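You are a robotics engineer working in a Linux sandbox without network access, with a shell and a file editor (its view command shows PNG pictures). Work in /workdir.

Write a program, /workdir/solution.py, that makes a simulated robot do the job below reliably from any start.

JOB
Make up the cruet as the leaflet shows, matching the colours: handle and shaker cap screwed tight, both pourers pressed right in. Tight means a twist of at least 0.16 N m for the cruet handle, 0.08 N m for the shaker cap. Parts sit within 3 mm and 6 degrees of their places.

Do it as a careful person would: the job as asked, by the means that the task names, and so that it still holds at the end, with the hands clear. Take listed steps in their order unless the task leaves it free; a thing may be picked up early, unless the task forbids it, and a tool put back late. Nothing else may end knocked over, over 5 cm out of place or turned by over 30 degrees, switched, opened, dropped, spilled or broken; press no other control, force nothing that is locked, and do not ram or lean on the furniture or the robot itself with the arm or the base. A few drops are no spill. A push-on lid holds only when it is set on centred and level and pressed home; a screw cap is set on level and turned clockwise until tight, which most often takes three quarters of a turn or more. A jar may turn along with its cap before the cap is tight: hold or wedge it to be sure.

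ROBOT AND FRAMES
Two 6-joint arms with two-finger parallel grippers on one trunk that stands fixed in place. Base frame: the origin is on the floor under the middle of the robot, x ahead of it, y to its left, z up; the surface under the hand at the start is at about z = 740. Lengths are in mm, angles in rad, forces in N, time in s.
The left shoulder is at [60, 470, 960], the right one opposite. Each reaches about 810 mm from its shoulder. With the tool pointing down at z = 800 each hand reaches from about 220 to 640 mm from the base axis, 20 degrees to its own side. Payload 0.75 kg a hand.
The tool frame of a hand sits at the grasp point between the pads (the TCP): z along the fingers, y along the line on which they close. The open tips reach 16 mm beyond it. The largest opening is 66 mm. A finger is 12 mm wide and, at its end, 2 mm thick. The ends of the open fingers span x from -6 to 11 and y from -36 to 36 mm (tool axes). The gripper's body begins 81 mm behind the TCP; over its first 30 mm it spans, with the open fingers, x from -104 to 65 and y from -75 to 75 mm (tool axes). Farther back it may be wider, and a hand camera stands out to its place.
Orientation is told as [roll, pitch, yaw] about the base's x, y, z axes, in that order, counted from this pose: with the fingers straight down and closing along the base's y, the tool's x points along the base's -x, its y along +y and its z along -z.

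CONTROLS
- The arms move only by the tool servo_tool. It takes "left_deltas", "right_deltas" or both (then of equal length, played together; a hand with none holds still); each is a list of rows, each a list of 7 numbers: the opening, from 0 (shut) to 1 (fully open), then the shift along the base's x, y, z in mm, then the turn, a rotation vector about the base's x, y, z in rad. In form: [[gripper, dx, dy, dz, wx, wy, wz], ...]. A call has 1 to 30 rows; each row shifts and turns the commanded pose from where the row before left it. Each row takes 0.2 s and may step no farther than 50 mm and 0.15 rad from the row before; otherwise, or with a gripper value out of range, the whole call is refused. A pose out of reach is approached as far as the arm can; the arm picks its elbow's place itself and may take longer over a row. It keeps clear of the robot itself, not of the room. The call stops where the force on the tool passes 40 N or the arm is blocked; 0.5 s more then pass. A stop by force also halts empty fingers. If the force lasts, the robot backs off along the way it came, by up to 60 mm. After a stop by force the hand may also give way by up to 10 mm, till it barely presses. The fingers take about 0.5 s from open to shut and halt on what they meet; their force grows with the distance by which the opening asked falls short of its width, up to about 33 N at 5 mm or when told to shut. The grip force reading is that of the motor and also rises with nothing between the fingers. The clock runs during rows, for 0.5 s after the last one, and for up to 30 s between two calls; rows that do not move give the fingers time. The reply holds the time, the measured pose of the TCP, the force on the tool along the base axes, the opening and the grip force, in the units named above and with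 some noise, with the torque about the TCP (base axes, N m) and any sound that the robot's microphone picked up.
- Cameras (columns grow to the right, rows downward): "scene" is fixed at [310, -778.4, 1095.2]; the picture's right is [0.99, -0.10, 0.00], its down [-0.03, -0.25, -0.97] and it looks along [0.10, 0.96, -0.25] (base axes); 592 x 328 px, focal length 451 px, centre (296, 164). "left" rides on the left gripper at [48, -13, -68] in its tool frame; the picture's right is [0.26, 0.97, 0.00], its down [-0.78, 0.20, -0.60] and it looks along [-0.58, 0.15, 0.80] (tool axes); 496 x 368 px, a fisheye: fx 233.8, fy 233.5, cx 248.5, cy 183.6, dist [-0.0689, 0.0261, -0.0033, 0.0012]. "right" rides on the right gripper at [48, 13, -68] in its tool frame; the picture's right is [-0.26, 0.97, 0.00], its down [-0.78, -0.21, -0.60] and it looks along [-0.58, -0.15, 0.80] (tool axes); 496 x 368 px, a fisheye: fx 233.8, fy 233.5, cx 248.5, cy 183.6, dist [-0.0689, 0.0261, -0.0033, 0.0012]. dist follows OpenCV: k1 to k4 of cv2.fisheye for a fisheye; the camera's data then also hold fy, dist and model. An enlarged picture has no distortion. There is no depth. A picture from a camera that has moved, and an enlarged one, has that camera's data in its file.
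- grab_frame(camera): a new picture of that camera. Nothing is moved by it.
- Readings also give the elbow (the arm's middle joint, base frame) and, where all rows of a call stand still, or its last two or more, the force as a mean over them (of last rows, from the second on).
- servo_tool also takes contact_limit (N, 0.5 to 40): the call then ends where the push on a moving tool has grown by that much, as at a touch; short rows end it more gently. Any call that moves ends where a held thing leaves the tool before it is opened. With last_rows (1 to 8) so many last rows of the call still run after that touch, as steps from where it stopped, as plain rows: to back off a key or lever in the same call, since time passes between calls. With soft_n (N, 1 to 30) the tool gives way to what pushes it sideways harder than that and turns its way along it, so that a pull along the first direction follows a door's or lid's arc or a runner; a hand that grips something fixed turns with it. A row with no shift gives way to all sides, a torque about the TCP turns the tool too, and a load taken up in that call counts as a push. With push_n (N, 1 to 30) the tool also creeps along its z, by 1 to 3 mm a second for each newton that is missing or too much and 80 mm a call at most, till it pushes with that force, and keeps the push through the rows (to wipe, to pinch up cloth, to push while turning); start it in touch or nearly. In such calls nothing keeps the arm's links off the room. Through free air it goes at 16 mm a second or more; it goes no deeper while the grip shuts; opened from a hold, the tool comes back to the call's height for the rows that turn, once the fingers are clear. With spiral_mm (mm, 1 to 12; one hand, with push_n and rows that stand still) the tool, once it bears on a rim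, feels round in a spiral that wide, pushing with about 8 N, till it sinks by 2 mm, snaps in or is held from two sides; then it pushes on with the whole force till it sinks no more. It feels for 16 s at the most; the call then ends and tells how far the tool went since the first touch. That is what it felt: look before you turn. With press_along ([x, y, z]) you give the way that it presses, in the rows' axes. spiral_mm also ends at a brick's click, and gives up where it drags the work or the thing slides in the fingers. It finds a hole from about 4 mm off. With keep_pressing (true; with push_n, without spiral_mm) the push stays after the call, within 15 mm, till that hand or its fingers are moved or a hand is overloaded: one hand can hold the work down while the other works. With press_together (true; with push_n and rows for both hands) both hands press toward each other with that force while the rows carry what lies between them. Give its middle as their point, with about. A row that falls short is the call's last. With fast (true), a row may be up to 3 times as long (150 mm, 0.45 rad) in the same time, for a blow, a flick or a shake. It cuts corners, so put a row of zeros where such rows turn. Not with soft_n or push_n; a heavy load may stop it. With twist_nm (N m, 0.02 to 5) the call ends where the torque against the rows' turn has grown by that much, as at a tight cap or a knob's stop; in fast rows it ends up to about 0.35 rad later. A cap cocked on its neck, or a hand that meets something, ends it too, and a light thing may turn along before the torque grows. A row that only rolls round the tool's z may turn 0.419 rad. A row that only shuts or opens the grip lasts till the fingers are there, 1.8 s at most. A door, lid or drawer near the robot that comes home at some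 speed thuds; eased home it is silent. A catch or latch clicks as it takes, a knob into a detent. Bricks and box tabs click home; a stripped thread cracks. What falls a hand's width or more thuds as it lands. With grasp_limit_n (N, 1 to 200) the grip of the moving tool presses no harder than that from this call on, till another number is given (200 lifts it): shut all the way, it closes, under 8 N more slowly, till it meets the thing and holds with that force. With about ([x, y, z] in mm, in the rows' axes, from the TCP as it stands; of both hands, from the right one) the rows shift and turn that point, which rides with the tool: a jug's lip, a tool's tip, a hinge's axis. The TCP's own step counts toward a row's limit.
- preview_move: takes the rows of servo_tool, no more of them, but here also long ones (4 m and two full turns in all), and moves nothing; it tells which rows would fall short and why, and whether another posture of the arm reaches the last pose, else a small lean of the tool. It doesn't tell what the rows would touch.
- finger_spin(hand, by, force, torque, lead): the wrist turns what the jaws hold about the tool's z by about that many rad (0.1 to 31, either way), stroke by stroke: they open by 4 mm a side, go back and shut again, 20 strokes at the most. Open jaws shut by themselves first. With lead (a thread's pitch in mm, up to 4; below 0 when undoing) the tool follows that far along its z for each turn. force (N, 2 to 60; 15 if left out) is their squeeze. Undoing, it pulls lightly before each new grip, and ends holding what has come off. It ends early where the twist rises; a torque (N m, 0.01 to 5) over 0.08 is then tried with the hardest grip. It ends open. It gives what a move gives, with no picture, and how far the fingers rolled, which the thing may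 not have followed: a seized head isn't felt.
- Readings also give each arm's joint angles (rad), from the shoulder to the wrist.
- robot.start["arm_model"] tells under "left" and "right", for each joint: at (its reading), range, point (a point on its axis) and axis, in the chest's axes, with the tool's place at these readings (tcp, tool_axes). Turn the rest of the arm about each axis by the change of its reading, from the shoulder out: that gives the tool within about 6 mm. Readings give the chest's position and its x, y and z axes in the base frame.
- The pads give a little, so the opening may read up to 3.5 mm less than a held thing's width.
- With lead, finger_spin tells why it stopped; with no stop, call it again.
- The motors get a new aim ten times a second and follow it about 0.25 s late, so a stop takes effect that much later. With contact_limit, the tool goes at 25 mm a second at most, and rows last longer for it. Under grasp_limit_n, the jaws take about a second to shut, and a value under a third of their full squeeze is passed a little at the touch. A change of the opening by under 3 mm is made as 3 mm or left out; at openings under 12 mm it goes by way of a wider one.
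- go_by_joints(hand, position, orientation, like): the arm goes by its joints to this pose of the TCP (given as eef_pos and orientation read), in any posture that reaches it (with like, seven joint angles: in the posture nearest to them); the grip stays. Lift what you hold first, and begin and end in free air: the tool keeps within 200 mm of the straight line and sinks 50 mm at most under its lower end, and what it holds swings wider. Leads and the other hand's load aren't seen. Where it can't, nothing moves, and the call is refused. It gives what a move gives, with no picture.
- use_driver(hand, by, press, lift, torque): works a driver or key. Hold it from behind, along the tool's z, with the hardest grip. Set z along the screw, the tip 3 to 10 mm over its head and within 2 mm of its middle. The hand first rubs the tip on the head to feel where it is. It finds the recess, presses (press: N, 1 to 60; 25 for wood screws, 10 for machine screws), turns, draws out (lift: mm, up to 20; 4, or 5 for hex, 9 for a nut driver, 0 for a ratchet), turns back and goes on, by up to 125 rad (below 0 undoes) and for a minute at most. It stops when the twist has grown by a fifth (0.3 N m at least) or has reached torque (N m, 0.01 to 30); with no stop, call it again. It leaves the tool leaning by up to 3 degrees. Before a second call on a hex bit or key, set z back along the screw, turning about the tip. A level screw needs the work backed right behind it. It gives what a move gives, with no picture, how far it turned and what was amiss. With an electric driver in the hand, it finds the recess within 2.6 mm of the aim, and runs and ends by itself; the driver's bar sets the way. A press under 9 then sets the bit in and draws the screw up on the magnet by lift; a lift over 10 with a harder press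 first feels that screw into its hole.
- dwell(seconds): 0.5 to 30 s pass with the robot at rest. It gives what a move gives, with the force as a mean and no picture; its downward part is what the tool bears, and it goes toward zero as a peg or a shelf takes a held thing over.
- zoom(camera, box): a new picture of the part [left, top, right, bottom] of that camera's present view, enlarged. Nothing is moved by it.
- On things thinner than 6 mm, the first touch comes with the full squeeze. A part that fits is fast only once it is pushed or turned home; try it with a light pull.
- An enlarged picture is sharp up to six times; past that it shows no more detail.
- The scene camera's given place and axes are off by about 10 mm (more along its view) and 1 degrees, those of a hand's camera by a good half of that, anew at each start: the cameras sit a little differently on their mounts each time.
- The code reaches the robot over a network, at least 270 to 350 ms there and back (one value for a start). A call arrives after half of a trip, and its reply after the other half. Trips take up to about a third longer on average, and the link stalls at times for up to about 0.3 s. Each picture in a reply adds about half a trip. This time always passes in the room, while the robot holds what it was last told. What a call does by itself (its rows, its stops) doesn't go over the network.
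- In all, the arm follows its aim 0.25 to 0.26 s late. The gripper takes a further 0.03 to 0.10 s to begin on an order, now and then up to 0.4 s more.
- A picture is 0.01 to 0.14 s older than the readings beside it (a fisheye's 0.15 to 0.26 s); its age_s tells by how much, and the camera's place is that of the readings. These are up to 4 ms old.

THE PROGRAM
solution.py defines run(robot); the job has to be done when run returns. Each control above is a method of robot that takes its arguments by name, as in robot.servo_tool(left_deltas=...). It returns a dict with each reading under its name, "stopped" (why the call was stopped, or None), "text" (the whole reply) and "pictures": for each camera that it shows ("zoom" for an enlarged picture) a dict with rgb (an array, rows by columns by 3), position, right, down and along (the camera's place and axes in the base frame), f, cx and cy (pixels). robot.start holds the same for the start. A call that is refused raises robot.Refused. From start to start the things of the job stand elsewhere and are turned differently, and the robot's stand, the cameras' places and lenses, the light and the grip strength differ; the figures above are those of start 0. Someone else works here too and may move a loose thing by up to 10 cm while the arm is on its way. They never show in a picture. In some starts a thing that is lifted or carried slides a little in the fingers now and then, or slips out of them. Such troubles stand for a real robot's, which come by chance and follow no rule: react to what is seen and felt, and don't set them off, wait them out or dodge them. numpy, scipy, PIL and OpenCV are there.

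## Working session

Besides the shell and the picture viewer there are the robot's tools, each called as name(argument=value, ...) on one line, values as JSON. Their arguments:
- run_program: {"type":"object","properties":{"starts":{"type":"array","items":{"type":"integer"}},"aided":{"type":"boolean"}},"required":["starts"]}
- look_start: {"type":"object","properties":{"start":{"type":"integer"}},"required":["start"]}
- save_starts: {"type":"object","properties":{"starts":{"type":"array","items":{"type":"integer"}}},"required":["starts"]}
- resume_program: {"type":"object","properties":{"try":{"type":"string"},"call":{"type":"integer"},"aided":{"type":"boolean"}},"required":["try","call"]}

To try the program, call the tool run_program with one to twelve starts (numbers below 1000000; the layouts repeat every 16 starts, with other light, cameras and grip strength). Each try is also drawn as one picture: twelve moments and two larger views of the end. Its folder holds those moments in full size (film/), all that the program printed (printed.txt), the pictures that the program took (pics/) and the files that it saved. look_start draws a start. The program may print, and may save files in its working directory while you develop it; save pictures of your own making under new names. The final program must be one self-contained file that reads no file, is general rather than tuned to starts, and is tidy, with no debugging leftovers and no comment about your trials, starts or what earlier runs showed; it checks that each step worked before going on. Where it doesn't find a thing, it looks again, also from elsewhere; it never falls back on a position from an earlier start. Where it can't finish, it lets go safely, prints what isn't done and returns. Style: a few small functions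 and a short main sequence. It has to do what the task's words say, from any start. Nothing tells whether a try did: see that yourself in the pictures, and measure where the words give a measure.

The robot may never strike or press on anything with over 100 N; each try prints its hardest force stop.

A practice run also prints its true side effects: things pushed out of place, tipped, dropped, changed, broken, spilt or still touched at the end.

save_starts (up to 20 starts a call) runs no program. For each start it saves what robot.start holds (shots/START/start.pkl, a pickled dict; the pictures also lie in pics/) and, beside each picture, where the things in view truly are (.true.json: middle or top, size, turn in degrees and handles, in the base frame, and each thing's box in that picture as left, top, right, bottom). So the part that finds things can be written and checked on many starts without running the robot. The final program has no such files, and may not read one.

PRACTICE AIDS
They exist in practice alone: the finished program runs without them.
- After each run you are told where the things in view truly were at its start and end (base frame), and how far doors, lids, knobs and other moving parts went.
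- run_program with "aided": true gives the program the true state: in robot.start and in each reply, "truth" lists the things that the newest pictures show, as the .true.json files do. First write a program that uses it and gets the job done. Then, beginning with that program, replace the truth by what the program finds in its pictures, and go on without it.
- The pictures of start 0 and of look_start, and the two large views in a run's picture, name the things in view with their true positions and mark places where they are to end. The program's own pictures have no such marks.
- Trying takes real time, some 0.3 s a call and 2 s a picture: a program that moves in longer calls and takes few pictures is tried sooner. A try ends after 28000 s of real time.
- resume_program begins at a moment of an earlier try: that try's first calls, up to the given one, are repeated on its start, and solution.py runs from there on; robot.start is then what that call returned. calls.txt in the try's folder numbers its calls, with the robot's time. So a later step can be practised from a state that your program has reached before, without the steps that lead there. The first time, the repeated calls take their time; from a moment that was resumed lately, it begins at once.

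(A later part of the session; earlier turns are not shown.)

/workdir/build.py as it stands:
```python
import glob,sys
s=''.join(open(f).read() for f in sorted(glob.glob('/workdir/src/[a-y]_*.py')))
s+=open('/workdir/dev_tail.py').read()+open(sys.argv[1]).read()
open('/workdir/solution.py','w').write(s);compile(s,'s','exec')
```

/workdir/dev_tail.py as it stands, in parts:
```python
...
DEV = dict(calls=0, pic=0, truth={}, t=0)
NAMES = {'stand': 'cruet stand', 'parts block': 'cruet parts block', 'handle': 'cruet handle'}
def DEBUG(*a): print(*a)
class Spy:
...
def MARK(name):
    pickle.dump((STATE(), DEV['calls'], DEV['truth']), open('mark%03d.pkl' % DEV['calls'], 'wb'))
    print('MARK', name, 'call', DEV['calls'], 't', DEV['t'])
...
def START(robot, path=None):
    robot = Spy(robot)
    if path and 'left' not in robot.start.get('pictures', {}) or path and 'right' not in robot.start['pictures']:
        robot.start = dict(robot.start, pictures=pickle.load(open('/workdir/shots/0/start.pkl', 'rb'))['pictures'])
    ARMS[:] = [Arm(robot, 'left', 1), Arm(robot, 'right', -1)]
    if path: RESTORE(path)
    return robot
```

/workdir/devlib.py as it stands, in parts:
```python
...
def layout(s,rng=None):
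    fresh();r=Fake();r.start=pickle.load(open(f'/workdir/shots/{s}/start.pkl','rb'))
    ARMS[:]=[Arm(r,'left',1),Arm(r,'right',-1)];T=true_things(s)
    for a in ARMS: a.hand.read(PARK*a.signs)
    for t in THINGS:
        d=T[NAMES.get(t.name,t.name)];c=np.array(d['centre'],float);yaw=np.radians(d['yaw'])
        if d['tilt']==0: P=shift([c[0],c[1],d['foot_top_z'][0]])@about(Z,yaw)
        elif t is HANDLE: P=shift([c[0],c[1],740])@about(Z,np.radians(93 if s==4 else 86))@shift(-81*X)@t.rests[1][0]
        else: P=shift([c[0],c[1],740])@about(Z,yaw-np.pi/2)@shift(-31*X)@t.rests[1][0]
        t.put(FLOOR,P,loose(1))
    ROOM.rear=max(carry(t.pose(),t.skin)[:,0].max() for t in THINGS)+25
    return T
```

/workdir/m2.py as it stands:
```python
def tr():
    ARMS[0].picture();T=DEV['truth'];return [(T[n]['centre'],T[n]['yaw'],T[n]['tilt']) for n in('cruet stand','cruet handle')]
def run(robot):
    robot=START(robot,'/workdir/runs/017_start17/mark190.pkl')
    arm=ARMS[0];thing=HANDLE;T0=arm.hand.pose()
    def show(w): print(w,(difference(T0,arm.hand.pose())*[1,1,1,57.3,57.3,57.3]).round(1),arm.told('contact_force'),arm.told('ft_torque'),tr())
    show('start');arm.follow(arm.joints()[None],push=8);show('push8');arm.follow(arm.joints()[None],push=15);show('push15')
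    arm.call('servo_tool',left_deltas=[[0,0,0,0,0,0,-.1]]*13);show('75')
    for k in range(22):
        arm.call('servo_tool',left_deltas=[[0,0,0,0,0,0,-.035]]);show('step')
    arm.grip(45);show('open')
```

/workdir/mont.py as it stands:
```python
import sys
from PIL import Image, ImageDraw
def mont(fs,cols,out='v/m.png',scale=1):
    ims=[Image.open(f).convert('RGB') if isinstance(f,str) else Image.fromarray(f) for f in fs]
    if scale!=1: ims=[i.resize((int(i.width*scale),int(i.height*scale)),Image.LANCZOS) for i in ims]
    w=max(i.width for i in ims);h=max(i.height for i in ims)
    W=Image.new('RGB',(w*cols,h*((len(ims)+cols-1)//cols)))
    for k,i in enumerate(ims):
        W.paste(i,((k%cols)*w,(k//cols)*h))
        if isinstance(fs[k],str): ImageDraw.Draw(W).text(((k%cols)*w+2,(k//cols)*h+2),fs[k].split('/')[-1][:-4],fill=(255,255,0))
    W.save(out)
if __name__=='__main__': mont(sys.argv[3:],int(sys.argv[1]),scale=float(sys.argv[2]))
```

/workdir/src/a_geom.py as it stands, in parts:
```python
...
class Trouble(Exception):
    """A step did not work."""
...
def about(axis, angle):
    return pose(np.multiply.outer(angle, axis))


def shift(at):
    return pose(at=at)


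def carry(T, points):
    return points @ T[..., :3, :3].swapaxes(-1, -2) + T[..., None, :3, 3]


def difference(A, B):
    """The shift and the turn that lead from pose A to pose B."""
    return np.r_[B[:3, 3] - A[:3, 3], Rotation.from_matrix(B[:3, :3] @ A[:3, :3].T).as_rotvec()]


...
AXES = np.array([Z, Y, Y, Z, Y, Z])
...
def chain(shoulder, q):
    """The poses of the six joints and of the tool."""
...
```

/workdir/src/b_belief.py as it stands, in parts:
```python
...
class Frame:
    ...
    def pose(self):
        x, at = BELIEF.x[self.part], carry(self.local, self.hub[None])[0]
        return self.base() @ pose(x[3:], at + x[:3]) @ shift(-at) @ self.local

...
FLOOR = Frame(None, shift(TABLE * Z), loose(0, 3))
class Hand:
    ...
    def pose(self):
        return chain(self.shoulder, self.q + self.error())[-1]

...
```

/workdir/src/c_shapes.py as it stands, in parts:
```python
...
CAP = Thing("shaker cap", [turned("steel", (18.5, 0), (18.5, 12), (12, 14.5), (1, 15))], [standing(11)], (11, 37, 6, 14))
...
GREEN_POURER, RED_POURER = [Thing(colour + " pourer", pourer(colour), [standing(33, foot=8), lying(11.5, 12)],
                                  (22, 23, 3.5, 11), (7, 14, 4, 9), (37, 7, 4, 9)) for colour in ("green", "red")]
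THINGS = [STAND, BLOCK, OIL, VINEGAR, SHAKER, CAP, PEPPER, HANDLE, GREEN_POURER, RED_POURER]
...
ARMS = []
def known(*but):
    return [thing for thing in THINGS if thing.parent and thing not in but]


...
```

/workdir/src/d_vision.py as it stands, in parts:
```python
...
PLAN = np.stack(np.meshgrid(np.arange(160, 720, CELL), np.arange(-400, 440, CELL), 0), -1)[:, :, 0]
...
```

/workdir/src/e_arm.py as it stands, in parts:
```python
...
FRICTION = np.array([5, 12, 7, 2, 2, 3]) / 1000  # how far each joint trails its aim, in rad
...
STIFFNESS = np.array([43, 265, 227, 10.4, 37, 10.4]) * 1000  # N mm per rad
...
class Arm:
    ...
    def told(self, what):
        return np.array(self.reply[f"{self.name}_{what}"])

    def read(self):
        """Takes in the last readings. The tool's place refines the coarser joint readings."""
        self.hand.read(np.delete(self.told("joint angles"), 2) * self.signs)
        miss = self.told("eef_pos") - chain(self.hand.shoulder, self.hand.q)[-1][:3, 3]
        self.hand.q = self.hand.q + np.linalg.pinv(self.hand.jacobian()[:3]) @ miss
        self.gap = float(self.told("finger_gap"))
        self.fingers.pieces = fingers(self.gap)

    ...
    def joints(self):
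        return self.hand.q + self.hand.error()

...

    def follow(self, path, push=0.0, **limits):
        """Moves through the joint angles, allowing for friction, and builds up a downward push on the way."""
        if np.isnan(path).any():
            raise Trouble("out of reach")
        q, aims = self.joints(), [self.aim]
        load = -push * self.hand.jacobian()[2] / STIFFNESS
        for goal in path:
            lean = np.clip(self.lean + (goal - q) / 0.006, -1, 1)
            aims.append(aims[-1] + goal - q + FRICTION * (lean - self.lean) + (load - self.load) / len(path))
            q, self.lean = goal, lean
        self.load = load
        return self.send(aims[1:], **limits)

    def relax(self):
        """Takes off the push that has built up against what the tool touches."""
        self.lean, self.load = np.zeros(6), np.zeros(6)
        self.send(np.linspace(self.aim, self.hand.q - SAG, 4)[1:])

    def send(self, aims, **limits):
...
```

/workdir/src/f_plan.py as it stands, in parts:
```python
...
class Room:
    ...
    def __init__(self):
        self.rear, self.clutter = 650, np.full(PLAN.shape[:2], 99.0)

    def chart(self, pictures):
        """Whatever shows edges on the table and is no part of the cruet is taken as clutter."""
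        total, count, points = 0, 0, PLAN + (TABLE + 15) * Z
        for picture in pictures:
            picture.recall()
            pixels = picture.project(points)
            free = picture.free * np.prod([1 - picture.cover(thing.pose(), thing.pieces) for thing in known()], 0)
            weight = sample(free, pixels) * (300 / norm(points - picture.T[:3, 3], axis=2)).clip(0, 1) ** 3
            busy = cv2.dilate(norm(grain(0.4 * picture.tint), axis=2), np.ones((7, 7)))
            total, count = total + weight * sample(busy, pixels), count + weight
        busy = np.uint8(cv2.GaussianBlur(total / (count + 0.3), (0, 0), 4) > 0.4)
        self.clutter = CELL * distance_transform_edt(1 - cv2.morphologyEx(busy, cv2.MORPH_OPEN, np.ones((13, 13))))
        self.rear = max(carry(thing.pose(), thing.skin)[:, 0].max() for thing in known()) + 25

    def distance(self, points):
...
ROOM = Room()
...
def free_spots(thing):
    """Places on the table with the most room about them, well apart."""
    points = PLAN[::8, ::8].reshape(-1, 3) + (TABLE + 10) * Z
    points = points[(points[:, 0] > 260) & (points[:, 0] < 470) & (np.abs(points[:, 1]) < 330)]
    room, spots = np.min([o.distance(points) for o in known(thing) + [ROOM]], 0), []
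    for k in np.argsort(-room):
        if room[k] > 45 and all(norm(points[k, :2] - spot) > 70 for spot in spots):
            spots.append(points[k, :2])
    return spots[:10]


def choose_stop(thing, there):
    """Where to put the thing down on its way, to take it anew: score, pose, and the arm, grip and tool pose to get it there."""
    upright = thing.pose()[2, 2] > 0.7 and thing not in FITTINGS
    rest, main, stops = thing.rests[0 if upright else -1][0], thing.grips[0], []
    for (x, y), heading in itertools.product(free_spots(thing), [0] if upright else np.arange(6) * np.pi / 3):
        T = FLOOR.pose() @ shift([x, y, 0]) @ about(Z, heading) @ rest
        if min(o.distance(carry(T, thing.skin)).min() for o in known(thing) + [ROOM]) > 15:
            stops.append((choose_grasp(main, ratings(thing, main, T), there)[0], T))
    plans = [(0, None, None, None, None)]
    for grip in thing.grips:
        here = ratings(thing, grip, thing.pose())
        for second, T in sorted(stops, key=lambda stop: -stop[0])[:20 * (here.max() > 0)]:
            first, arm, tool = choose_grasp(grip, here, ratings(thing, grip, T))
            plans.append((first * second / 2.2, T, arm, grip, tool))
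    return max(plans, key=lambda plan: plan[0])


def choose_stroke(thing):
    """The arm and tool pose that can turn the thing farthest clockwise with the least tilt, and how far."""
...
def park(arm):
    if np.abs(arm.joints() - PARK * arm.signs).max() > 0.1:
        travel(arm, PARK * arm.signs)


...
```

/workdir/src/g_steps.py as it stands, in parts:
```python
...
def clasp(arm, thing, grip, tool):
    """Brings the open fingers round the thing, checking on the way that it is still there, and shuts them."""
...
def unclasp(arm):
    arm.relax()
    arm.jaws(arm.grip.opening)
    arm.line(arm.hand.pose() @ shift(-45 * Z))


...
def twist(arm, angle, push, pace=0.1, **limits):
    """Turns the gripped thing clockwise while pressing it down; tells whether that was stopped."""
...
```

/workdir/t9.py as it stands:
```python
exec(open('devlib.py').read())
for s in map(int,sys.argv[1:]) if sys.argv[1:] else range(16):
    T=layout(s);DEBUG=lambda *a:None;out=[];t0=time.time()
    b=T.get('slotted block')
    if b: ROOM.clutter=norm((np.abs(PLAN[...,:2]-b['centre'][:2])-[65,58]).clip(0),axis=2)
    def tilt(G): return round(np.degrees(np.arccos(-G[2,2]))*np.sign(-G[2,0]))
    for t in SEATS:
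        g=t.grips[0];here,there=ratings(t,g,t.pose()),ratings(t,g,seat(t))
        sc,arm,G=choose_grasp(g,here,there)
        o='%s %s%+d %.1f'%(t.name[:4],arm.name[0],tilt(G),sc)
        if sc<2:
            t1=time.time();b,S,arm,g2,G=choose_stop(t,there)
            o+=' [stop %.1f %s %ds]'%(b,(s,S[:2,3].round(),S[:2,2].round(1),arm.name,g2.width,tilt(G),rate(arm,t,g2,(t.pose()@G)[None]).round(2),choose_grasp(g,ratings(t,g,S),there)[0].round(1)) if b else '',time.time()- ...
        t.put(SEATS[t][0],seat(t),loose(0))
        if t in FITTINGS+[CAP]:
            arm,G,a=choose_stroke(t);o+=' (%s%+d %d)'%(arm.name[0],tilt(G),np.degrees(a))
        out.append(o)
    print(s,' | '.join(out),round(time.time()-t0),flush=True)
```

run_program(starts=[17,18,21,24], aided=true)

```text
start 17: the program crashed; ended at 467 s after 204 calls; force stops 0; side effects: none; picture: runs/021_start17/film.png
truly, at the start (base frame, mm): cruet stand middle [351.0, 85.0, 756.0], turned -97.0 degrees; oil bottle middle [481.0, 235.0, 793.0], turned 90.0 degrees; vinegar bottle middle [412.0, -127.0, 793.0], turned -18.0 degrees; salt shaker middle [402.0, 271.0, 767.0], turned -80.0 degrees; pepper pot middle [539.0, -120.0, 769.0], turned 74.0 degrees; cruet handle middle [543.0, 75.0, 826.0], turned 90.0 degrees; green pourer middle [565.0, 216.0, 751.0], turned -118.0 degrees; red pourer middle [485.0, 77.0, 751.0], turned 164.0 degrees; shaker cap middle [276.0, 248.0, 747.0], turned 85.0 degrees; cruet parts block middle [543.0, 75.0, 751.0], turned -90.0 degrees; burner bar middle [533.0, -208.0, 775.0], turned -90.0 degrees; burner bar middle [533.0, -242.0, 775.0], turned -90.0 degrees; burner bar middle [533.0, -276.0, 775.0], turned -90.0 degrees; slotted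 block middle [533.0, -242.0, 751.0], turned -90.0 degrees
truly, at the end (base frame, mm): cruet stand middle [351.0, 84.0, 756.0], turned -98.0 degrees; oil bottle middle [481.0, 235.0, 793.0], turned 90.0 degrees; vinegar bottle middle [412.0, -127.0, 793.0], turned -18.0 degrees; salt shaker middle [402.0, 271.0, 767.0], turned -80.0 degrees; pepper pot middle [517.0, -55.0, 769.0], turned 77.0 degrees; cruet handle middle [351.0, 84.0, 839.0], turned -8.0 degrees; red pourer middle [485.0, 77.0, 751.0], turned 164.0 degrees; shaker cap middle [276.0, 248.0, 747.0], turned 85.0 degrees; burner bar middle [533.0, -208.0, 775.0], turned -90.0 degrees; burner bar middle [533.0, -242.0, 775.0], turned -90.0 degrees; slotted block middle [533.0, -242.0, 751.0], turned -90.0 degrees; burner bar middle [533.0, -276.0, 775.0], turned -90.0 degrees; thumb nut middle [648.0, -225.0, 747.0], turned 90.0 degrees; cruet parts block middle [541.0, 76.0, 751.0], turned -90.0 degrees; thumb nut middle [648.0, -285.0, 747.0], turned 90.0 degrees; cruet leaflet middle [725.0, 83.0, 873.0], turned -86.0 degrees
8] tilt 0.2 0 true 352 84 843 yaw -7
  gap 30.6 26.8 [ 3.4 -3.8  4. ]
  twisted [ 8.5 -8.7  5.8] [-0.08  0.08  0.07]
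  stroke left 0.0 150 270
  look 95 handle 0.58
  look 97 handle 0.64
  # at handle err [0.6 0.3 1.8] tilt 0.2 0 true 352 84 842 yaw 105
  gap 30.6 26.2 [-1.   0.2  3.9]
  twisted [ 8.5 -8.2  5.3] [-0.14  0.01  0.12]
  stroke left 0.0 150 270
  look 116 handle 0.44
  look 118 handle 0.60
  # at handle err [ 0.5 -0.1  1.9] tilt 0.4 0 true 352 84 842 yaw -143
  gap 30.6 25.6 [0.2 0.1 4.9]
  twisted [ 6.  -5.5  5.8] [-0.09 -0.07  0.07]
  stroke left 0.0 150 270
  look 137 handle 0.54
  look 139 handle 0.44
  # at handle err [0.2 0.2 2.3] tilt 0.8 0 true 352 84 841 yaw -31
  gap 30.6 25.8 [ 2.2 -3.3  4.2]
  twisted [ 5.  -6.4  5.4] [-0.08 -0.07  0.08]
  stroke left 0.0 150 270
  look 158 handle 0.51
  look 160 handle 0.50
  # at handle err [-0.7  0.2  2.5] tilt 1.3 0 true 353 84 840 yaw 82
  gap 30.2 26.2 [-2.3  1.7  3.4]
  twisted [ 4.1 -4.8  4.5] [-0.07 -0.11  0.11]
  stroke left 0.0 150 270
  look 179 handle 0.52
  look 181 handle 0.56
  # at handle err [-0.5  0.9  1.1] tilt 1.4 0 true 353 83 840 yaw -166
  gap 30.6 26.1 [ 0.3 -0.1  5.1]
  STOP 192 stopped in row 8 (left hand): the torque grew by the amount asked; the commanded pose is now the measured one
  twisted [-1.6  2.4 -0.7] [ 0.   -0.15 -0.32]
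  wound [ 4.4 -6.6 11.2] [0.32 0.   0.25]
  look 199 handle 0.67
  seat [-2.2 -0.2  1.8]
  # tight handle err [-0.4  0.2  1.8] tilt 1.3 0 true 351 84 839 yaw -8
MARK screwed call 199 t 448.9
 fetch pepper pot 2.73
 pick pepper pot right 32 tilt -35.0
  look 204 pepper 0.00 pepper*3 0.01 pepper*6 0.03
Traceback (most recent call last):
  File "solution.py", line 1338, in run
    mount(thing)
    ~~~~~^^^^^^^
  File "solution.py", line 1265, in mount
    fetch(thing)
    ~~~~~^^^^^^^
  File "solution.py", line 1230, in fetch
    pick(arm, thing, main, tool)
    ~~~~^^^^^^^^^^^^^^^^^^^^^^^^
  File "solution.py", line 1167, in pick
    clasp(arm, thing, grip, tool)
    ~~~~~^^^^^^^^^^^^^^^^^^^^^^^^
  File "solution.py", line 1146, in clasp
    look([arm], thing)
    ~~~~^^^^^^^^^^^^^^
  File "solution.py", line 1120, in look
    raise Trouble(f"the {thing.name} isn't where it was")
<run_path>.Trouble: the pepper pot isn't where it was

start 18: the program crashed; ended at 723 s after 357 calls; force stops 0; side effects: cr oil pourer on the floor; picture: runs/021_start18/film.png
truly, at the start (base frame, mm): cruet stand middle [373.0, 20.0, 756.0], turned -99.0 degrees; oil bottle middle [460.0, 195.0, 793.0], turned 83.0 degrees; vinegar bottle middle [307.0, -189.0, 793.0], turned 62.0 degrees; salt shaker middle [371.0, 241.0, 767.0], turned -154.0 degrees; pepper pot middle [382.0, -170.0, 769.0], turned 7.0 degrees; cruet handle middle [558.0, 65.0, 826.0], turned 74.0 degrees; green pourer middle [579.0, 179.0, 751.0], turned -9.0 degrees; red pourer middle [498.0, -165.0, 751.0], turned -101.0 degrees; shaker cap middle [250.0, 173.0, 747.0], turned 80.0 degrees; burner bar middle [533.0, -258.0, 775.0], turned -90.0 degrees; burner bar middle [533.0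, -292.0, 775.0], turned -90.0 degrees; cruet parts block middle [558.0, 65.0, 751.0], turned -106.0 degrees; burner bar middle [533.0, -326.0, 775.0], turned -90.0 degrees; slotted block middle [533.0, -292.0, 751.0], turned -90.0 degrees; thumb nut middle [648.0, -275.0, 747.0], turned 90.0 degrees; cruet leaflet middle [732.0, -14.0, 873.0], turned -92.0 degrees
truly, at the end (base frame, mm): cruet stand middle [371.0, 23.0, 756.0], turned -100.0 degrees; oil bottle middle [381.0, 79.0, 807.0], turned -13.0 degrees; vinegar bottle middle [362.0, -34.0, 807.0], turned 146.0 degrees; salt shaker middle [371.0, 241.0, 767.0], turned -154.0 degrees; pepper pot middle [421.0, 14.0, 783.0], turned 17.0 degrees; cruet handle middle [371.0, 23.0, 839.0], turned -7.0 degrees; green pourer middle [384.0, 334.0, 12.0], turned -166.0 degrees; red pourer middle [498.0, -165.0, 751.0], turned -101.0 degrees; shaker cap middle [250.0, 173.0, 747.0], turned 80.0 degrees; cruet parts block middle [555.0, 67.0, 751.0], turned -106.0 degrees; burner bar middle [533.0, -326.0, 775.0], turned -90.0 degrees; burner bar middle [533.0, -292.0, 775.0], turned -90.0 degrees; burner bar middle [533.0, -258.0, 775.0], turned -90.0 degrees; slotted block middle [533.0, -292.0, 751.0], turned -90.0 degrees; burner frame middle [555.0, -500.0, 794.0], turned -90.0 degrees
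07 yaw -13
MARK mounted oil bottle call 283 t 573.8
 fetch vinegar bottle 3.2
 pick vinegar bottle right 25 tilt 0.0
  look 288 vinegar 0.64
  look 290 vinegar 0.63
  # at vinegar err [ 0.1 -0.2  0.2] tilt 0.4 0 true 307 -189 793 yaw 62
  gap 23.0 22.7 [ 0.5 -0.1  4.4]
  off centre 1.3
  look 299 vinegar 0.65
  # lifted vinegar err [0.2 0.2 1.3] tilt 0.4 0 true 306 -191 832 yaw 66
  spin 1.0
  route 382
  route 664
  look 304 stand 0.68/0.73 vinegar 0.54/0.57
  look 307 stand 0.66/0.74 vinegar 0.57/0.58
  # over vinegar err [-1.  -0.6  2.3] tilt 0.8 1 true 360 -33 836 yaw 146
  look 320 stand 0.67/0.72 vinegar 0.59/0.63
  down [ 1.   0.   1.6 -0.3 -0.3 -0.5] [-3.9 -4.7  9. ]
  # down vinegar err [-0.4 -0.7  1.7] tilt 0.4 1 true 362 -33 807 yaw 145
MARK down vinegar bottle call 320 t 637.4
  look 325 vinegar 0.61/0.75
  # released vinegar err [ 0.  -0.6  0.9] tilt 0.4 0 true 362 -34 807 yaw 146
MARK mounted vinegar bottle call 325 t 644.2
  route 665
 fetch green pourer 1.58
 pick green pourer left 7 tilt 80.0
  look 331 greenp 0.53
  look 333 greenp 0.64
  # at green p err [-0.5  0.3 -0. ] tilt 88.0 90 true 579 179 751 yaw -9
  gap 6.2 23.2 [-6.4  4.5  1.7]
  off centre 0.2
  look 342 greenp 0.56
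  # lifted green p err [-0.1  0.3 -1.1] tilt 86.0 90 true 578 180 789 yaw -10
  spin 1.0
  route 536
  look 345 greenp 0.67
  look 347 greenp 0.70
  # over green p err [-0.   2.7 -1. ] tilt 89.6 92 true 447 344 764 yaw -159
  look 353 greenp 0.63
  down [ 0.3  0.7 -0.2  0.1 -0.  -0.3] [1.2 0.6 1.6]
  # down green p err [-0.2  2.1 -1. ] tilt 89.9 93 true 447 346 752 yaw -160
MARK down green pourer call 353 t 717.1
  !! 355 heard: thud, thud
  look 357 greenp 0.33 greenp*3 0.34 greenp*6 0.24
Traceback (most recent call last):
  File "solution.py", line 1338, in run
    mount(thing)
    ~~~~~^^^^^^^
  File "solution.py", line 1265, in mount
    fetch(thing)
    ~~~~~^^^^^^^
  File "solution.py", line 1224, in fetch
    place(carrier, FLOOR, inv(FLOOR.pose()) @ stop)
    ~~~~~^^^^^^^^^^^^^^^^^^^^^^^^^^^^^^^^^^^^^^^^^^
  File "solution.py", line 1206, in place
    look(arms, thing)
    ~~~~^^^^^^^^^^^^^
  File "solution.py", line 1120, in look
    raise Trouble(f"the {thing.name} isn't where it was")
<run_path>.Trouble: the green pourer isn't where it was

start 21: the program ran to its end; ended at 965 s after 505 calls; force stops 0; side effects: none; picture: runs/021_start21/film.png
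truly, at the start (base frame, mm): cruet stand middle [398.0, 75.0, 756.0], turned -90.0 degrees; oil bottle middle [553.0, 236.0, 793.0], turned -75.0 degrees; vinegar bottle middle [259.0, -110.0, 793.0], turned 12.0 degrees; salt shaker middle [444.0, 262.0, 767.0], turned -128.0 degrees; pepper pot middle [398.0, -200.0, 769.0], turned -91.0 degrees; cruet handle middle [561.0, 85.0, 826.0], turned 87.0 degrees; green pourer middle [564.0, 144.0, 779.0], turned -93.0 degrees; red pourer middle [499.0, -102.0, 751.0], turned -110.0 degrees; shaker cap middle [339.0, 243.0, 747.0], turned 79.0 degrees; burner bar middle [533.0, -208.0, 775.0], turned -90.0 degrees; burner bar middle [533.0, -242.0, 775.0], turned -90.0 degrees; cruet parts block middle [561.0, 85.0, 751.0], turned -93.0 degrees; slotted block middle [533.0, -242.0, 751.0], turned -90.0 degrees; burner bar middle [533.0, -276.0, 775.0], turned -90.0 degrees; cruet leaflet middle [729.0, 75.0, 873.0], turned -96.0 degrees; thumb nut middle [648.0, -225.0, 747.0], turned 90.0 degrees
truly, at the end (base frame, mm): cruet stand middle [399.0, 75.0, 756.0], turned -89.0 degrees; oil bottle middle [398.0, 132.0, 807.0], turned -161.0 degrees; vinegar bottle middle [400.0, 17.0, 807.0], turned -77.0 degrees; salt shaker middle [349.0, 74.0, 781.0], turned 77.0 degrees; pepper pot middle [449.0, 76.0, 783.0], turned 61.0 degrees; cruet handle middle [399.0, 75.0, 839.0], turned 18.0 degrees; green pourer middle [399.0, 133.0, 881.0], turned 176.0 degrees; red pourer middle [399.0, 17.0, 882.0], turned -95.0 degrees; shaker cap middle [349.0, 74.0, 811.0], turned 60.0 degrees; cruet parts block middle [557.0, 87.0, 751.0], turned -93.0 degrees; burner bar middle [533.0, -208.0, 775.0], turned -90.0 degrees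; burner bar middle [533.0, -242.0, 775.0], turned -90.0 degrees; slotted block middle [533.0, -242.0, 751.0], turned -90.0 degrees; burner bar middle [533.0, -276.0, 775.0], turned -90.0 degrees; thumb nut middle [648.0, -225.0, 747.0], turned 90.0 degrees; cruet leaflet middle [729.0, 75.0, 873.0], turned -96.0 degrees
err [ 3.  -0.   0.1] tilt 88.4 90 true 499 -102 751 yaw -110
  gap 21.4 29.6 [-4.5 -5.9  3. ]
  off centre -0.9
  look 404 redpou 0.59
  # lifted red pou err [2.  0.4 0.6] tilt 88.9 90 true 500 -103 790 yaw -109
  spin 1.0
  route 522
  look 409 vinegar 0.60/0.56 redpou 0.43/0.49
  look 412 vinegar 0.62/0.00 redpou 0.47/0.51
  # over red pou err [ 1.1 -1.3  0.7] tilt 1.3 1 true 398 17 903 yaw -95
  look 421 vinegar 0.58/0.63 redpou 0.38/0.67
  down [0.8 0.5 6.  3.9 2.1 1. ] [-0.3 -0.8  7.9]
  # down red pou err [ 1.2 -1.4  0.5] tilt 3.5 2 true 399 18 883 yaw -95
MARK down red pourer call 421 t 818.2
  look 426 redpou 0.51/0.59
  # released red pou err [-0.  -0.3  0.7] tilt 1.9 2 true 399 17 882 yaw -95
MARK mounted red pourer call 426 t 824.7
 fetch salt shaker 2.99
 pick salt shaker left 36 tilt -20.0
  look 432 saltsh 0.72
  look 434 saltsh 0.63
  # at salt sh err [-3.   1.7 -0.1] tilt 0.4 0 true 444 262 767 yaw -128
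  gap 34.9 29.8 [-2.4  2.1  3. ]
  off centre -0.2
  look 443 saltsh 0.59
  # lifted salt sh err [-3.   1.   1.3] tilt 0.2 1 true 443 263 804 yaw -128
  spin 1.0
  route 675
  look 448 stand 0.65/0.69 saltsh 0.59/0.58
  look 451 stand 0.68/0.65 saltsh 0.58/0.62
  # over salt sh err [-0.8 -0.8  0.7] tilt 1.1 1 true 349 72 813 yaw 74
  look 461 stand 0.68/0.70 saltsh 0.81/0.61
  down [ 0.   0.8  1.  -0.7 -0.4  0.3] [-0.9 -0.3  4.3]
  # down salt sh err [-0.2 -1.1  1. ] tilt 0.9 0 true 348 76 781 yaw 74
MARK down salt shaker call 461 t 890.9
  look 466 saltsh 0.57/0.68
  # released salt sh err [ 0.1 -1.5  0.4] tilt 0.2 0 true 349 76 781 yaw 74
MARK mounted salt shaker call 466 t 897.2
  route 568
 fetch shaker cap 2.99
 pick shaker cap left 37 tilt 20.0
  look 471 shaker 0.76
  look 473 shaker 0.75
  # at shaker  err [-2.  -1.8  0.1] tilt 0.8 0 true 339 243 747 yaw 79
  gap 35.9 30.4 [-2.8  3.2  3. ]
  off centre 0.2
  look 483 shaker 0.76
  # lifted shaker  err [-1.5 -1.3 -0.5] tilt 1.0 0 true 338 243 788 yaw 79
  spin 1.0
  route 359
  look 487 saltsh 0.76/0.73 shaker 0.00/0.82
  look 490 saltsh 0.70/0.69 shaker 0.79/0.79
  # over shaker  err [-0.3 -0.7  0.8] tilt 0.8 1 true 350 73 830 yaw 60
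  look 500 saltsh 0.79/0.72 shaker 0.63/0.65
  down [ 0.4  0.   5.6 -0.  -0.2 -0.3] [-0.2 -0.3 12.3]
  # down shaker  err [ 0.3 -0.5  0.4] tilt 0.3 0 true 350 74 810 yaw 59
MARK down shaker cap call 500 t 957.6
  look 505 shaker 0.80/0.70
  # released shaker  err [ 0.7 -0.7 -0.1] tilt 0.2 0 true 349 74 811 yaw 60
MARK mounted shaker cap call 505 t 963.9

start 24: the program crashed; ended at 537 s after 285 calls; force stops 0; side effects: none; picture: runs/021_start24/film.png
truly, at the start (base frame, mm): cruet stand middle [457.0, 21.0, 756.0], turned -89.0 degrees; oil bottle middle [572.0, 222.0, 793.0], turned 94.0 degrees; vinegar bottle middle [511.0, -160.0, 793.0], turned 31.0 degrees; salt shaker middle [325.0, 50.0, 767.0], turned -113.0 degrees; pepper pot middle [316.0, -73.0, 769.0], turned -155.0 degrees; cruet handle middle [595.0, 27.0, 826.0], turned 91.0 degrees; green pourer middle [593.0, 87.0, 779.0], turned -89.0 degrees; red pourer middle [596.0, -33.0, 779.0], turned -89.0 degrees; shaker cap middle [343.0, 164.0, 747.0], turned 170.0 degrees; burner bar middle [583.0, -258.0, 775.0], turned -90.0 degrees; burner bar middle [583.0, -292.0, 775.0], turned -90.0 degrees; cruet parts block middle [595.0, 27.0, 751.0], turned -89.0 degrees; burner bar middle [583.0, -326.0, 775.0], turned -90.0 degrees; slotted block middle [583.0, -292.0, 751.0], turned -90.0 degrees
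truly, at the end (base frame, mm): cruet stand middle [483.0, -30.0, 756.0], turned -126.0 degrees; oil bottle middle [572.0, 222.0, 793.0], turned 94.0 degrees; vinegar bottle middle [511.0, -160.0, 793.0], turned 31.0 degrees; salt shaker middle [325.0, 50.0, 767.0], turned -113.0 degrees; pepper pot middle [316.0, -73.0, 769.0], turned -155.0 degrees; cruet handle middle [483.0, -30.0, 841.0], turned -127.0 degrees; green pourer middle [594.0, 87.0, 779.0], turned -89.0 degrees; red pourer middle [597.0, -33.0, 779.0], turned -89.0 degrees; shaker cap middle [343.0, 164.0, 747.0], turned 170.0 degrees; cruet parts block middle [595.0, 27.0, 751.0], turned -89.0 degrees; burner bar middle [583.0, -258.0, 775.0], turned -90.0 degrees; burner bar middle [583.0, -292.0, 775.0], turned -90.0 degrees; cruet leaflet middle [791.0, 22.0, 873.0], turned -90.0 degrees; slotted block middle [583.0, -292.0, 751.0], turned -90.0 degrees; burner bar middle [583.0, -326.0, 775.0], turned -90.0 degrees; thumb nut middle [698.0, -275.0, 747.0], turned 90.0 degrees
0 true 470 -1 843 yaw -105
  gap 30.6 32.6 [3.5 1.2 4.1]
  twisted [-6.1 -6.9  7.6] [0.55 0.25 0.08]
  stroke right -30.0 130 100
  route 303
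  look 147 handle 0.66
  look 149 handle 0.59
  # at handle err [ 1.5 -3.6  1.6] tilt 0.3 0 true 472 -7 842 yaw 173
  gap 30.5 32.1 [8.1 4.7 5.5]
  twisted [-6.2 -7.5  9. ] [0.42 0.28 0.08]
  stroke right -25.0 120 90
  route 280
  look 164 handle 0.57
  look 166 handle 0.69
  # at handle err [ 1.9 -4.5  0.8] tilt 0.3 0 true 477 -16 842 yaw 95
  gap 30.6 33.4 [-2.8 -3.4  1.1]
  twisted [-3.3 -4.2  7.5] [0.61 0.35 0.1 ]
  stroke right -30.0 130 110
  route 301
  look 180 handle 0.74
  look 182 handle 0.66
  # at handle err [ 2.2 -4.9  1. ] tilt 0.3 0 true 479 -21 842 yaw 26
  gap 30.5 33.0 [5.4 2.2 7.3]
  twisted [-7.6 -6.9 10.2] [0.56 0.19 0.1 ]
  stroke right -25.0 130 100
  route 312
  look 199 handle 0.64
  look 201 handle 0.60
  # at handle err [ 2.3 -4.8  0. ] tilt 0.3 0 true 479 -22 842 yaw -65
  gap 30.4 33.5 [2.8 1.1 4.2]
  twisted [-8.8 -7.6 10.5] [0.5  0.16 0.08]
  stroke right -25.0 130 100
  route 294
  look 218 handle 0.62
  look 220 handle 0.63
  # at handle err [ 2.3 -5.  -0.3] tilt 0.2 0 true 479 -24 842 yaw -146
  gap 30.7 33.1 [-7.9 -6.7  0.9]
  twisted [-6.7 -6.1  7.8] [0.56 0.16 0.05]
  stroke right -25.0 130 100
  route 292
  look 234 handle 0.61
  look 236 handle 0.64
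  # at handle err [ 2.3 -4.9  0.6] tilt 0.2 0 true 480 -25 841 yaw 134
  gap 30.4 33.2 [-9.2 -7.3 -0.3]
  twisted [-6.  -4.8  8.1] [0.54 0.26 0.13]
  stroke right -25.0 130 110
  route 292
  look 252 handle 0.60
  look 254 handle 0.65
  # at handle err [ 2.6 -5.1  0.4] tilt 0.4 0 true 480 -26 841 yaw 54
  gap 30.7 33.0 [3.9 0.4 3.8]
  twisted [-7.  -6.6  8.3] [0.44 0.02 0.01]
  stroke right -25.0 130 110
  route 392
  look 270 handle 0.67
  look 272 handle 0.62
  # at handle err [ 2.2 -5.   0.5] tilt 0.3 0 true 481 -26 841 yaw -36
  gap 30.7 33.4 [-6.3 -4.2  1.2]
  twisted [-6.9 -7.6  9.5] [0.61 0.17 0.1 ]
Traceback (most recent call last):
  File "solution.py", line 1339, in run
    if thing is HANDLE: screw_handle(); MARK('screwed')
                        ~~~~~~~~~~~~^^
  File "solution.py", line 1258, in screw_handle
    raise Trouble("the handle doesn't get tight")
<run_path>.Trouble: the handle doesn't get tight
```

```bash
cd /workdir; ls runs/021_start18/film; python3 mont.py 2 0.7 runs/021_start18/look347_0.jpg runs/021_start18/look357_0.jpg runs/021_start18/film/$(ls runs/021_start18/film | tail -1)
```

```text
00_0s.png
01_25s.png
02_61s.png
03_98s.png
04_127s.png
05_160s.png
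06_223s.png
07_280s.png
08_352s.png
09_443s.png
10_619s.png
11_723s.png
```

View /workdir/v/m.png

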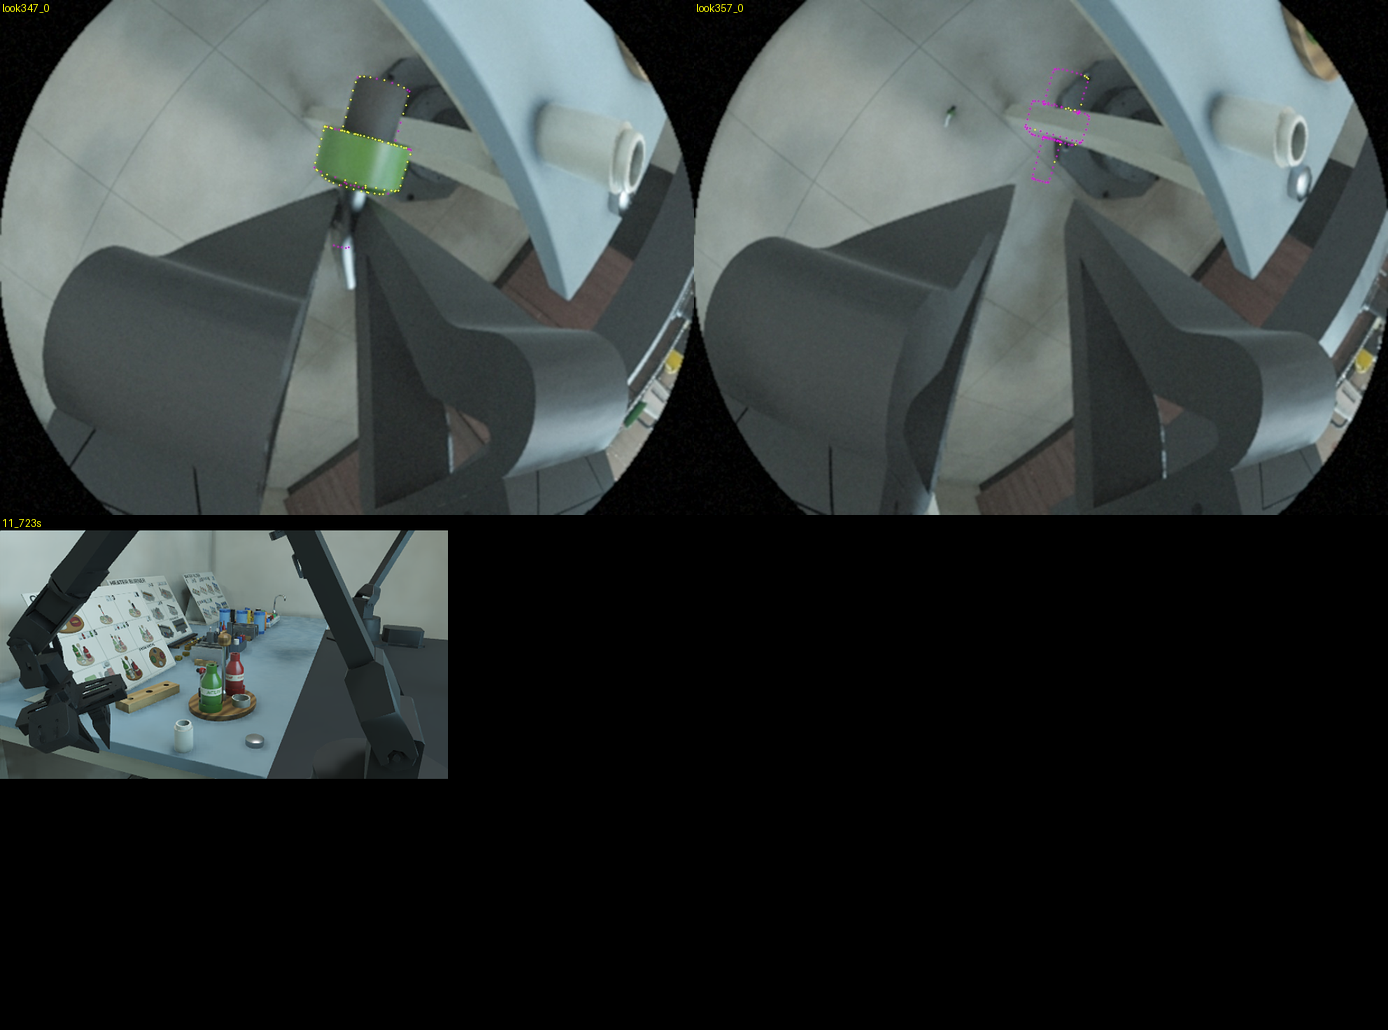

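```bash
cd /workdir; python3 - <<'E'
def sub(f,a,b,n=1):
    s=open(f).read(); assert s.count(a)==n,(f,a,s.count(a)); open(f,'w').write(s.replace(a,b))
f='dev_tail.py'
sub(f,"def DEBUG(*a): print(*a)","""say = print
def print(*a): say(*a, file=open('log.txt', 'a'))
def DEBUG(*a): print(*a)
def TRUE(*names):
    ARMS[0].robot.grab_frame(camera='scene'); T = DEV['truth']
    return ' '.join('%s %s y%d t%d' % (n[:5], np.int32(T[n]['centre']), T[n]['yaw'], T[n]['tilt']) for n in names)""")
f='src/e_arm.py'
s=open(f).read()
a=s.index('    def follow(');b=s.index('    def relax')
s=s[:a]+'''    def follow(self, path, push=0.0, **limits):
        """Moves through the joint angles, allowing for friction, while pushing down with that force."""
        if np.isnan(path).any():
            raise Trouble("out of reach")
        q, aims = self.joints(), [self.aim]
        for goal in path:
            lean = np.clip(self.lean + (goal - q) / 0.006, -1, 1)
            *joints, tool = chain(self.hand.shoulder, goal)
            load = [np.cross(T[:3, :3] @ axis, (T - tool)[:3, 3])[2] for T, axis in zip(joints, AXES)] / STIFFNESS * push
            aims.append(aims[-1] + goal - q + FRICTION * (lean - self.lean) + load - self.load)
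            q, self.lean, self.load = goal, lean, load
        return self.send(aims[1:], **limits)

'''+s[b:]
open(f,'w').write(s)
f='src/f_plan.py'
sub(f,"        self.rear, self.clutter = 650, np.full(PLAN.shape[:2], 99.0)","        self.rear, self.span, self.clutter = 650, (0, 0), np.full(PLAN.shape[:2], 99.0)")
sub(f,"""        self.rear = max(carry(thing.pose(), thing.skin)[:, 0].max() for thing in known()) + 25
""","""        x, y, _ = np.vstack([carry(thing.pose(), thing.skin) for thing in known()]).T
        self.rear, self.span = x.max() + 25, (min(y.min(), self.span[0]), max(y.max(), self.span[1]))
""")
sub(f,'''    """Places on the table with the most room about them, well apart."""''','''    """Places with the most room about them, well apart, on the stretch of table that has borne parts."""''')
sub(f,"(points[:, 0] > 260) & (points[:, 0] < 470) & (np.abs(points[:, 1]) < 330)]","(points[:, :2] > [270, ROOM.span[0]]).all(1) & (points[:, :2] < [500, ROOM.span[1] - 35]).all(1)]")
sub(f,'''        T = FLOOR.pose() @ shift([x, y, 0]) @ about(Z, heading) @ rest
''','''        T = FLOOR.pose() @ shift([x, y, 0]) @ about(Z, heading) @ shift(-rest[:3, :3] @ thing.middle * [1, 1, 0]) @ rest
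''')
sub('devlib.py',"    return T\n","    y=np.vstack([carry(t.pose(),t.skin) for t in THINGS])[:,1];ROOM.span=(y.min(),y.max())\n    return T\n")
open('m2.py','w').write('''def run(robot):
    robot=START(robot,'/workdir/runs/021_start21/mark505.pkl')
    for a in ARMS: park(a)
    for t in (GREEN_POURER,RED_POURER):
        arm,tool,_=choose_stroke(t)
        clasp(arm,t,t.grips[0],tool);T0=arm.hand.pose();q=arm.joints()
        for F in (0,5,10,15,20,25,30,35):
            st=arm.follow(arm.joints()[None],push=F)
            say(F,(difference(T0,arm.hand.pose())*[1,1,1,57,57,57]).round(1),arm.told('contact_force'),arm.gap,st,[l for l in arm.reply['text'].split('\\n') if 'heard' in l],TRUE(t.name))
        unclasp(arm);say(TRUE(t.name,'cruet stand'));park(arm)
    say(list(arm.reply))
    MARK('pressed')
''')
E
python3 build.py m2.py; timeout 550 python3 t9.py 0 3 4 6 7 12 15 | tr '|' '\n' | grep stop | cut -c1-150
```

```text
 red  r+100 1.5 [stop 2.6 (0, array([ 341., -205.]), array([ 0.5, -0.9]), 'right', 14, -105, array([0.93]), np.float64(2.8)) 22s] (r+25 110) 
 gree l+150 0.0 [stop 3.0 (3, array([421., 189.]), array([0.5, 0.9]), 'left', 7, 85, array([1.]), np.float64(2.8)) 13s] (l+25 160) 
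 red  r-90 1.9 [stop 2.8 (3, array([ 277., -141.]), array([ 0.5, -0.9]), 'right', 14, -95, array([1.]), np.float64(2.8)) 14s] (r+20 140) 
 red  l+150 0.0 [stop 2.7 (4, array([ 363., -227.]), array([-0.5,  0.9]), 'right', 14, 55, array([0.52]), np.float64(2.8)) 16s] (r+15 90) 
 red  l+150 0.0 [stop 2.0 (6, array([ 363., -195.]), array([-0.5,  0.9]), 'right', 14, 75, array([0.24]), np.float64(2.8)) 13s] (r+25 90) 
 gree l+100 1.4 [stop 3.2 (7, array([459., 189.]), array([-0.5,  0.9]), 'left', 14, -65, array([1.]), np.float64(2.8)) 15s] (l+25 160) 
 gree l+100 1.6 [stop 2.7 (12, array([309., 109.]), array([0.5, 0.9]), 'left', 14, 105, array([1.]), np.float64(2.8)) 18s] (l+15 119) 
 salt l+150 0.0 [stop 4.0 (12, array([ 272., -112.]), array([0., 0.]), 'left', 36, 20, array([1.]), np.float64(2.9)) 7s] 
 shak r+40 1.9 [stop 3.5 (12, array([ 272., -112.]), array([0., 0.]), 'left', 37, 15, array([1.]), np.float64(3.0)) 6s] (r+15 80) 40
 red  l+150 0.0 [stop 2.3 (15, array([ 309., -173.]), array([ 0.5, -0.9]), 'right', 14, -60, array([0.3]), np.float64(2.8)) 17s] (r+15 80) 
```

resume_program(try="021_start21", call=505, aided=true)

```text
start 21: the program ran to its end; ended at 1056 s after 67 calls; force stops 0; side effects: none; picture: runs/022_start21/film.png
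truly, at the start (base frame, mm): cruet stand middle [398.0, 75.0, 756.0], turned -90.0 degrees; oil bottle middle [553.0, 236.0, 793.0], turned -75.0 degrees; vinegar bottle middle [259.0, -110.0, 793.0], turned 12.0 degrees; salt shaker middle [444.0, 262.0, 767.0], turned -128.0 degrees; pepper pot middle [398.0, -200.0, 769.0], turned -91.0 degrees; cruet handle middle [561.0, 85.0, 826.0], turned 87.0 degrees; green pourer middle [564.0, 144.0, 779.0], turned -93.0 degrees; red pourer middle [499.0, -102.0, 751.0], turned -110.0 degrees; shaker cap middle [339.0, 243.0, 747.0], turned 79.0 degrees; burner bar middle [533.0, -208.0, 775.0], turned -90.0 degrees; burner bar middle [533.0, -242.0, 775.0], turned -90.0 degrees; cruet parts block middle [561.0, 85.0, 751.0], turned -93.0 degrees; slotted block middle [533.0, -242.0, 751.0], turned -90.0 degrees; burner bar middle [533.0, -276.0, 775.0], turned -90.0 degrees; cruet leaflet middle [729.0, 75.0, 873.0], turned -96.0 degrees; thumb nut middle [648.0, -225.0, 747.0], turned 90.0 degrees
truly, at the end (base frame, mm): cruet stand middle [398.0, 76.0, 756.0], turned -89.0 degrees; oil bottle middle [397.0, 134.0, 807.0], turned -161.0 degrees; vinegar bottle middle [399.0, 18.0, 807.0], turned -76.0 degrees; salt shaker middle [349.0, 75.0, 781.0], turned 77.0 degrees; pepper pot middle [449.0, 77.0, 783.0], turned 61.0 degrees; cruet handle middle [398.0, 76.0, 839.0], turned 18.0 degrees; green pourer middle [397.0, 134.0, 877.0], turned 177.0 degrees; red pourer middle [399.0, 18.0, 876.0], turned -94.0 degrees; shaker cap middle [349.0, 75.0, 811.0], turned 60.0 degrees; burner bar middle [533.0, -276.0, 775.0], turned -90.0 degrees; burner bar middle [533.0, -242.0, 775.0], turned -90.0 degrees; burner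 frame middle [555.0, -450.0, 794.0], turned -90.0 degrees; burner bar middle [533.0, -208.0, 775.0], turned -90.0 degrees; slotted block middle [533.0, -242.0, 751.0], turned -90.0 degrees
0 [ 0.1 -0.1 -0.  -0.  -0.  -0. ] [-1.7  2.   1.6] 21.6 None [] green [400 135 882] y176 t2
5 [-0.9 -0.7 -0.1 -0.3  0.3  0.1] [-0.3 -0.2  6.4] 21.6 None [] green [398 134 881] y176 t2
10 [-1.3 -0.8 -0.3 -0.4  0.6  0.3] [-1.3 -0.1 10. ] 21.4 None [] green [398 135 881] y176 t2
15 [-1.3 -1.2 -0.9 -0.5  0.6  0.3] [ 3.6 -4.3 14.2] 21.4 None [] green [398 134 881] y176 t2
20 [-2.3 -0.6 -1.9 -0.5  1.1  0.7] [ 0.4  1.8 17.5] 21.4 None [] green [397 135 880] y177 t2
25 [-3.6  0.3 -5.  -0.3  1.7  1.1] [ 3.  -2.1 20.3] 21.4 None ['heard: snap'] green [395 135 877] y177 t2
30 [-3.5  0.3 -5.2 -0.6  2.   1.4] [ 8.4 -7.9 26.4] 21.4 None [] green [396 135 877] y177 t2
35 [-3.9  0.4 -5.4 -0.6  2.   1.5] [ 6.1 -5.5 31.1] 21.4 None [] green [395 136 877] y177 t2
green [398 134 877] y177 t2 cruet [398  75 756] y-89 t0
0 [ 0.1 -0.  -0.  -0.  -0.   0.1] [-3.7  5.4 -0.6] 21.4 None [] red p [399  18 882] y-95 t2
5 [-0.2 -0.1 -0.1 -0.1  0.1  0.2] [-2.3  3.1  2.4] 21.4 None [] red p [399  18 882] y-95 t2
10 [-0.4 -0.2 -0.7 -0.1  0.2  0.3] [ 2.6 -3.   7.7] 21.4 None [] red p [399  18 882] y-95 t2
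15 [-0.4 -0.  -2.  -0.1  0.3  0.5] [ 0.1  0.  11. ] 21.4 None [] red p [399  18 881] y-95 t2
20 [-0.9  0.1 -6.2  0.1  0.5  0.5] [-0.7  0.3 13. ] 21.4 None ['heard: snap'] red p [398  18 876] y-95 t1
25 [-0.9  0.1 -6.4  0.1  0.6  0.5] [ 0.6  0.1 18. ] 21.4 None [] red p [398  18 876] y-95 t1
30 [-1.   0.2 -6.5  0.1  0.6  0.5] [ 5.6 -7.3 23.3] 21.4 None [] red p [398  18 876] y-94 t1
35 [-0.9  0.5 -6.7  0.1  0.6  0.5] [ 2.9 -3.1 25.7] 21.4 None [] red p [398  19 876] y-94 t1
red p [399  18 876] y-94 t0 cruet [398  76 756] y-89 t0
['stopped', 'text', 't', 'left_eef_pos', 'left_orientation', 'left_contact_force', 'left_ft_torque', 'left_finger_gap', 'left_grip_force', 'left_joint angles', 'left_elbow', 'right_eef_pos', 'right_orientation', 'right_contact_force', 'right_ft_torque', 'right_finger_gap', 'right_grip_force', 'right_joint angles', 'right_elbow', "left joints allow a turn about the tool's z of", 'chest position', 'chest axes', 'truth', 'pictures']
```

```bash
cd /workdir; ls runs/022_start21/*.pkl | tail -3; cat > m2.py <<'E'
def run(robot):
    import glob
    robot=START(robot,sorted(glob.glob('/workdir/runs/022_start21/mark*.pkl'))[-1])
    t=CAP
    for k in range(9):
        arm,tool,a=choose_stroke(t)
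        clasp(arm,t,t.grips[0],tool);MARK('gripped')
        st=twist(arm,a,12,pace=0.06)
        say(k,arm.name,np.degrees(a).round(),arm.told('contact_force'),arm.told('ft_torque'),arm.gap,st,[l for l in arm.reply['text'].split('\n') if 'heard' in l],TRUE(t.name,'salt shaker','cruet stand'))
        unclasp(arm)
E
python3 build.py m2.py; tail -1 runs/022_start21/log.txt
```

```text
runs/022_start21/snap512.pkl
runs/022_start21/snap543.pkl
runs/022_start21/snap545.pkl
MARK pressed call 572 t 1055.9
```

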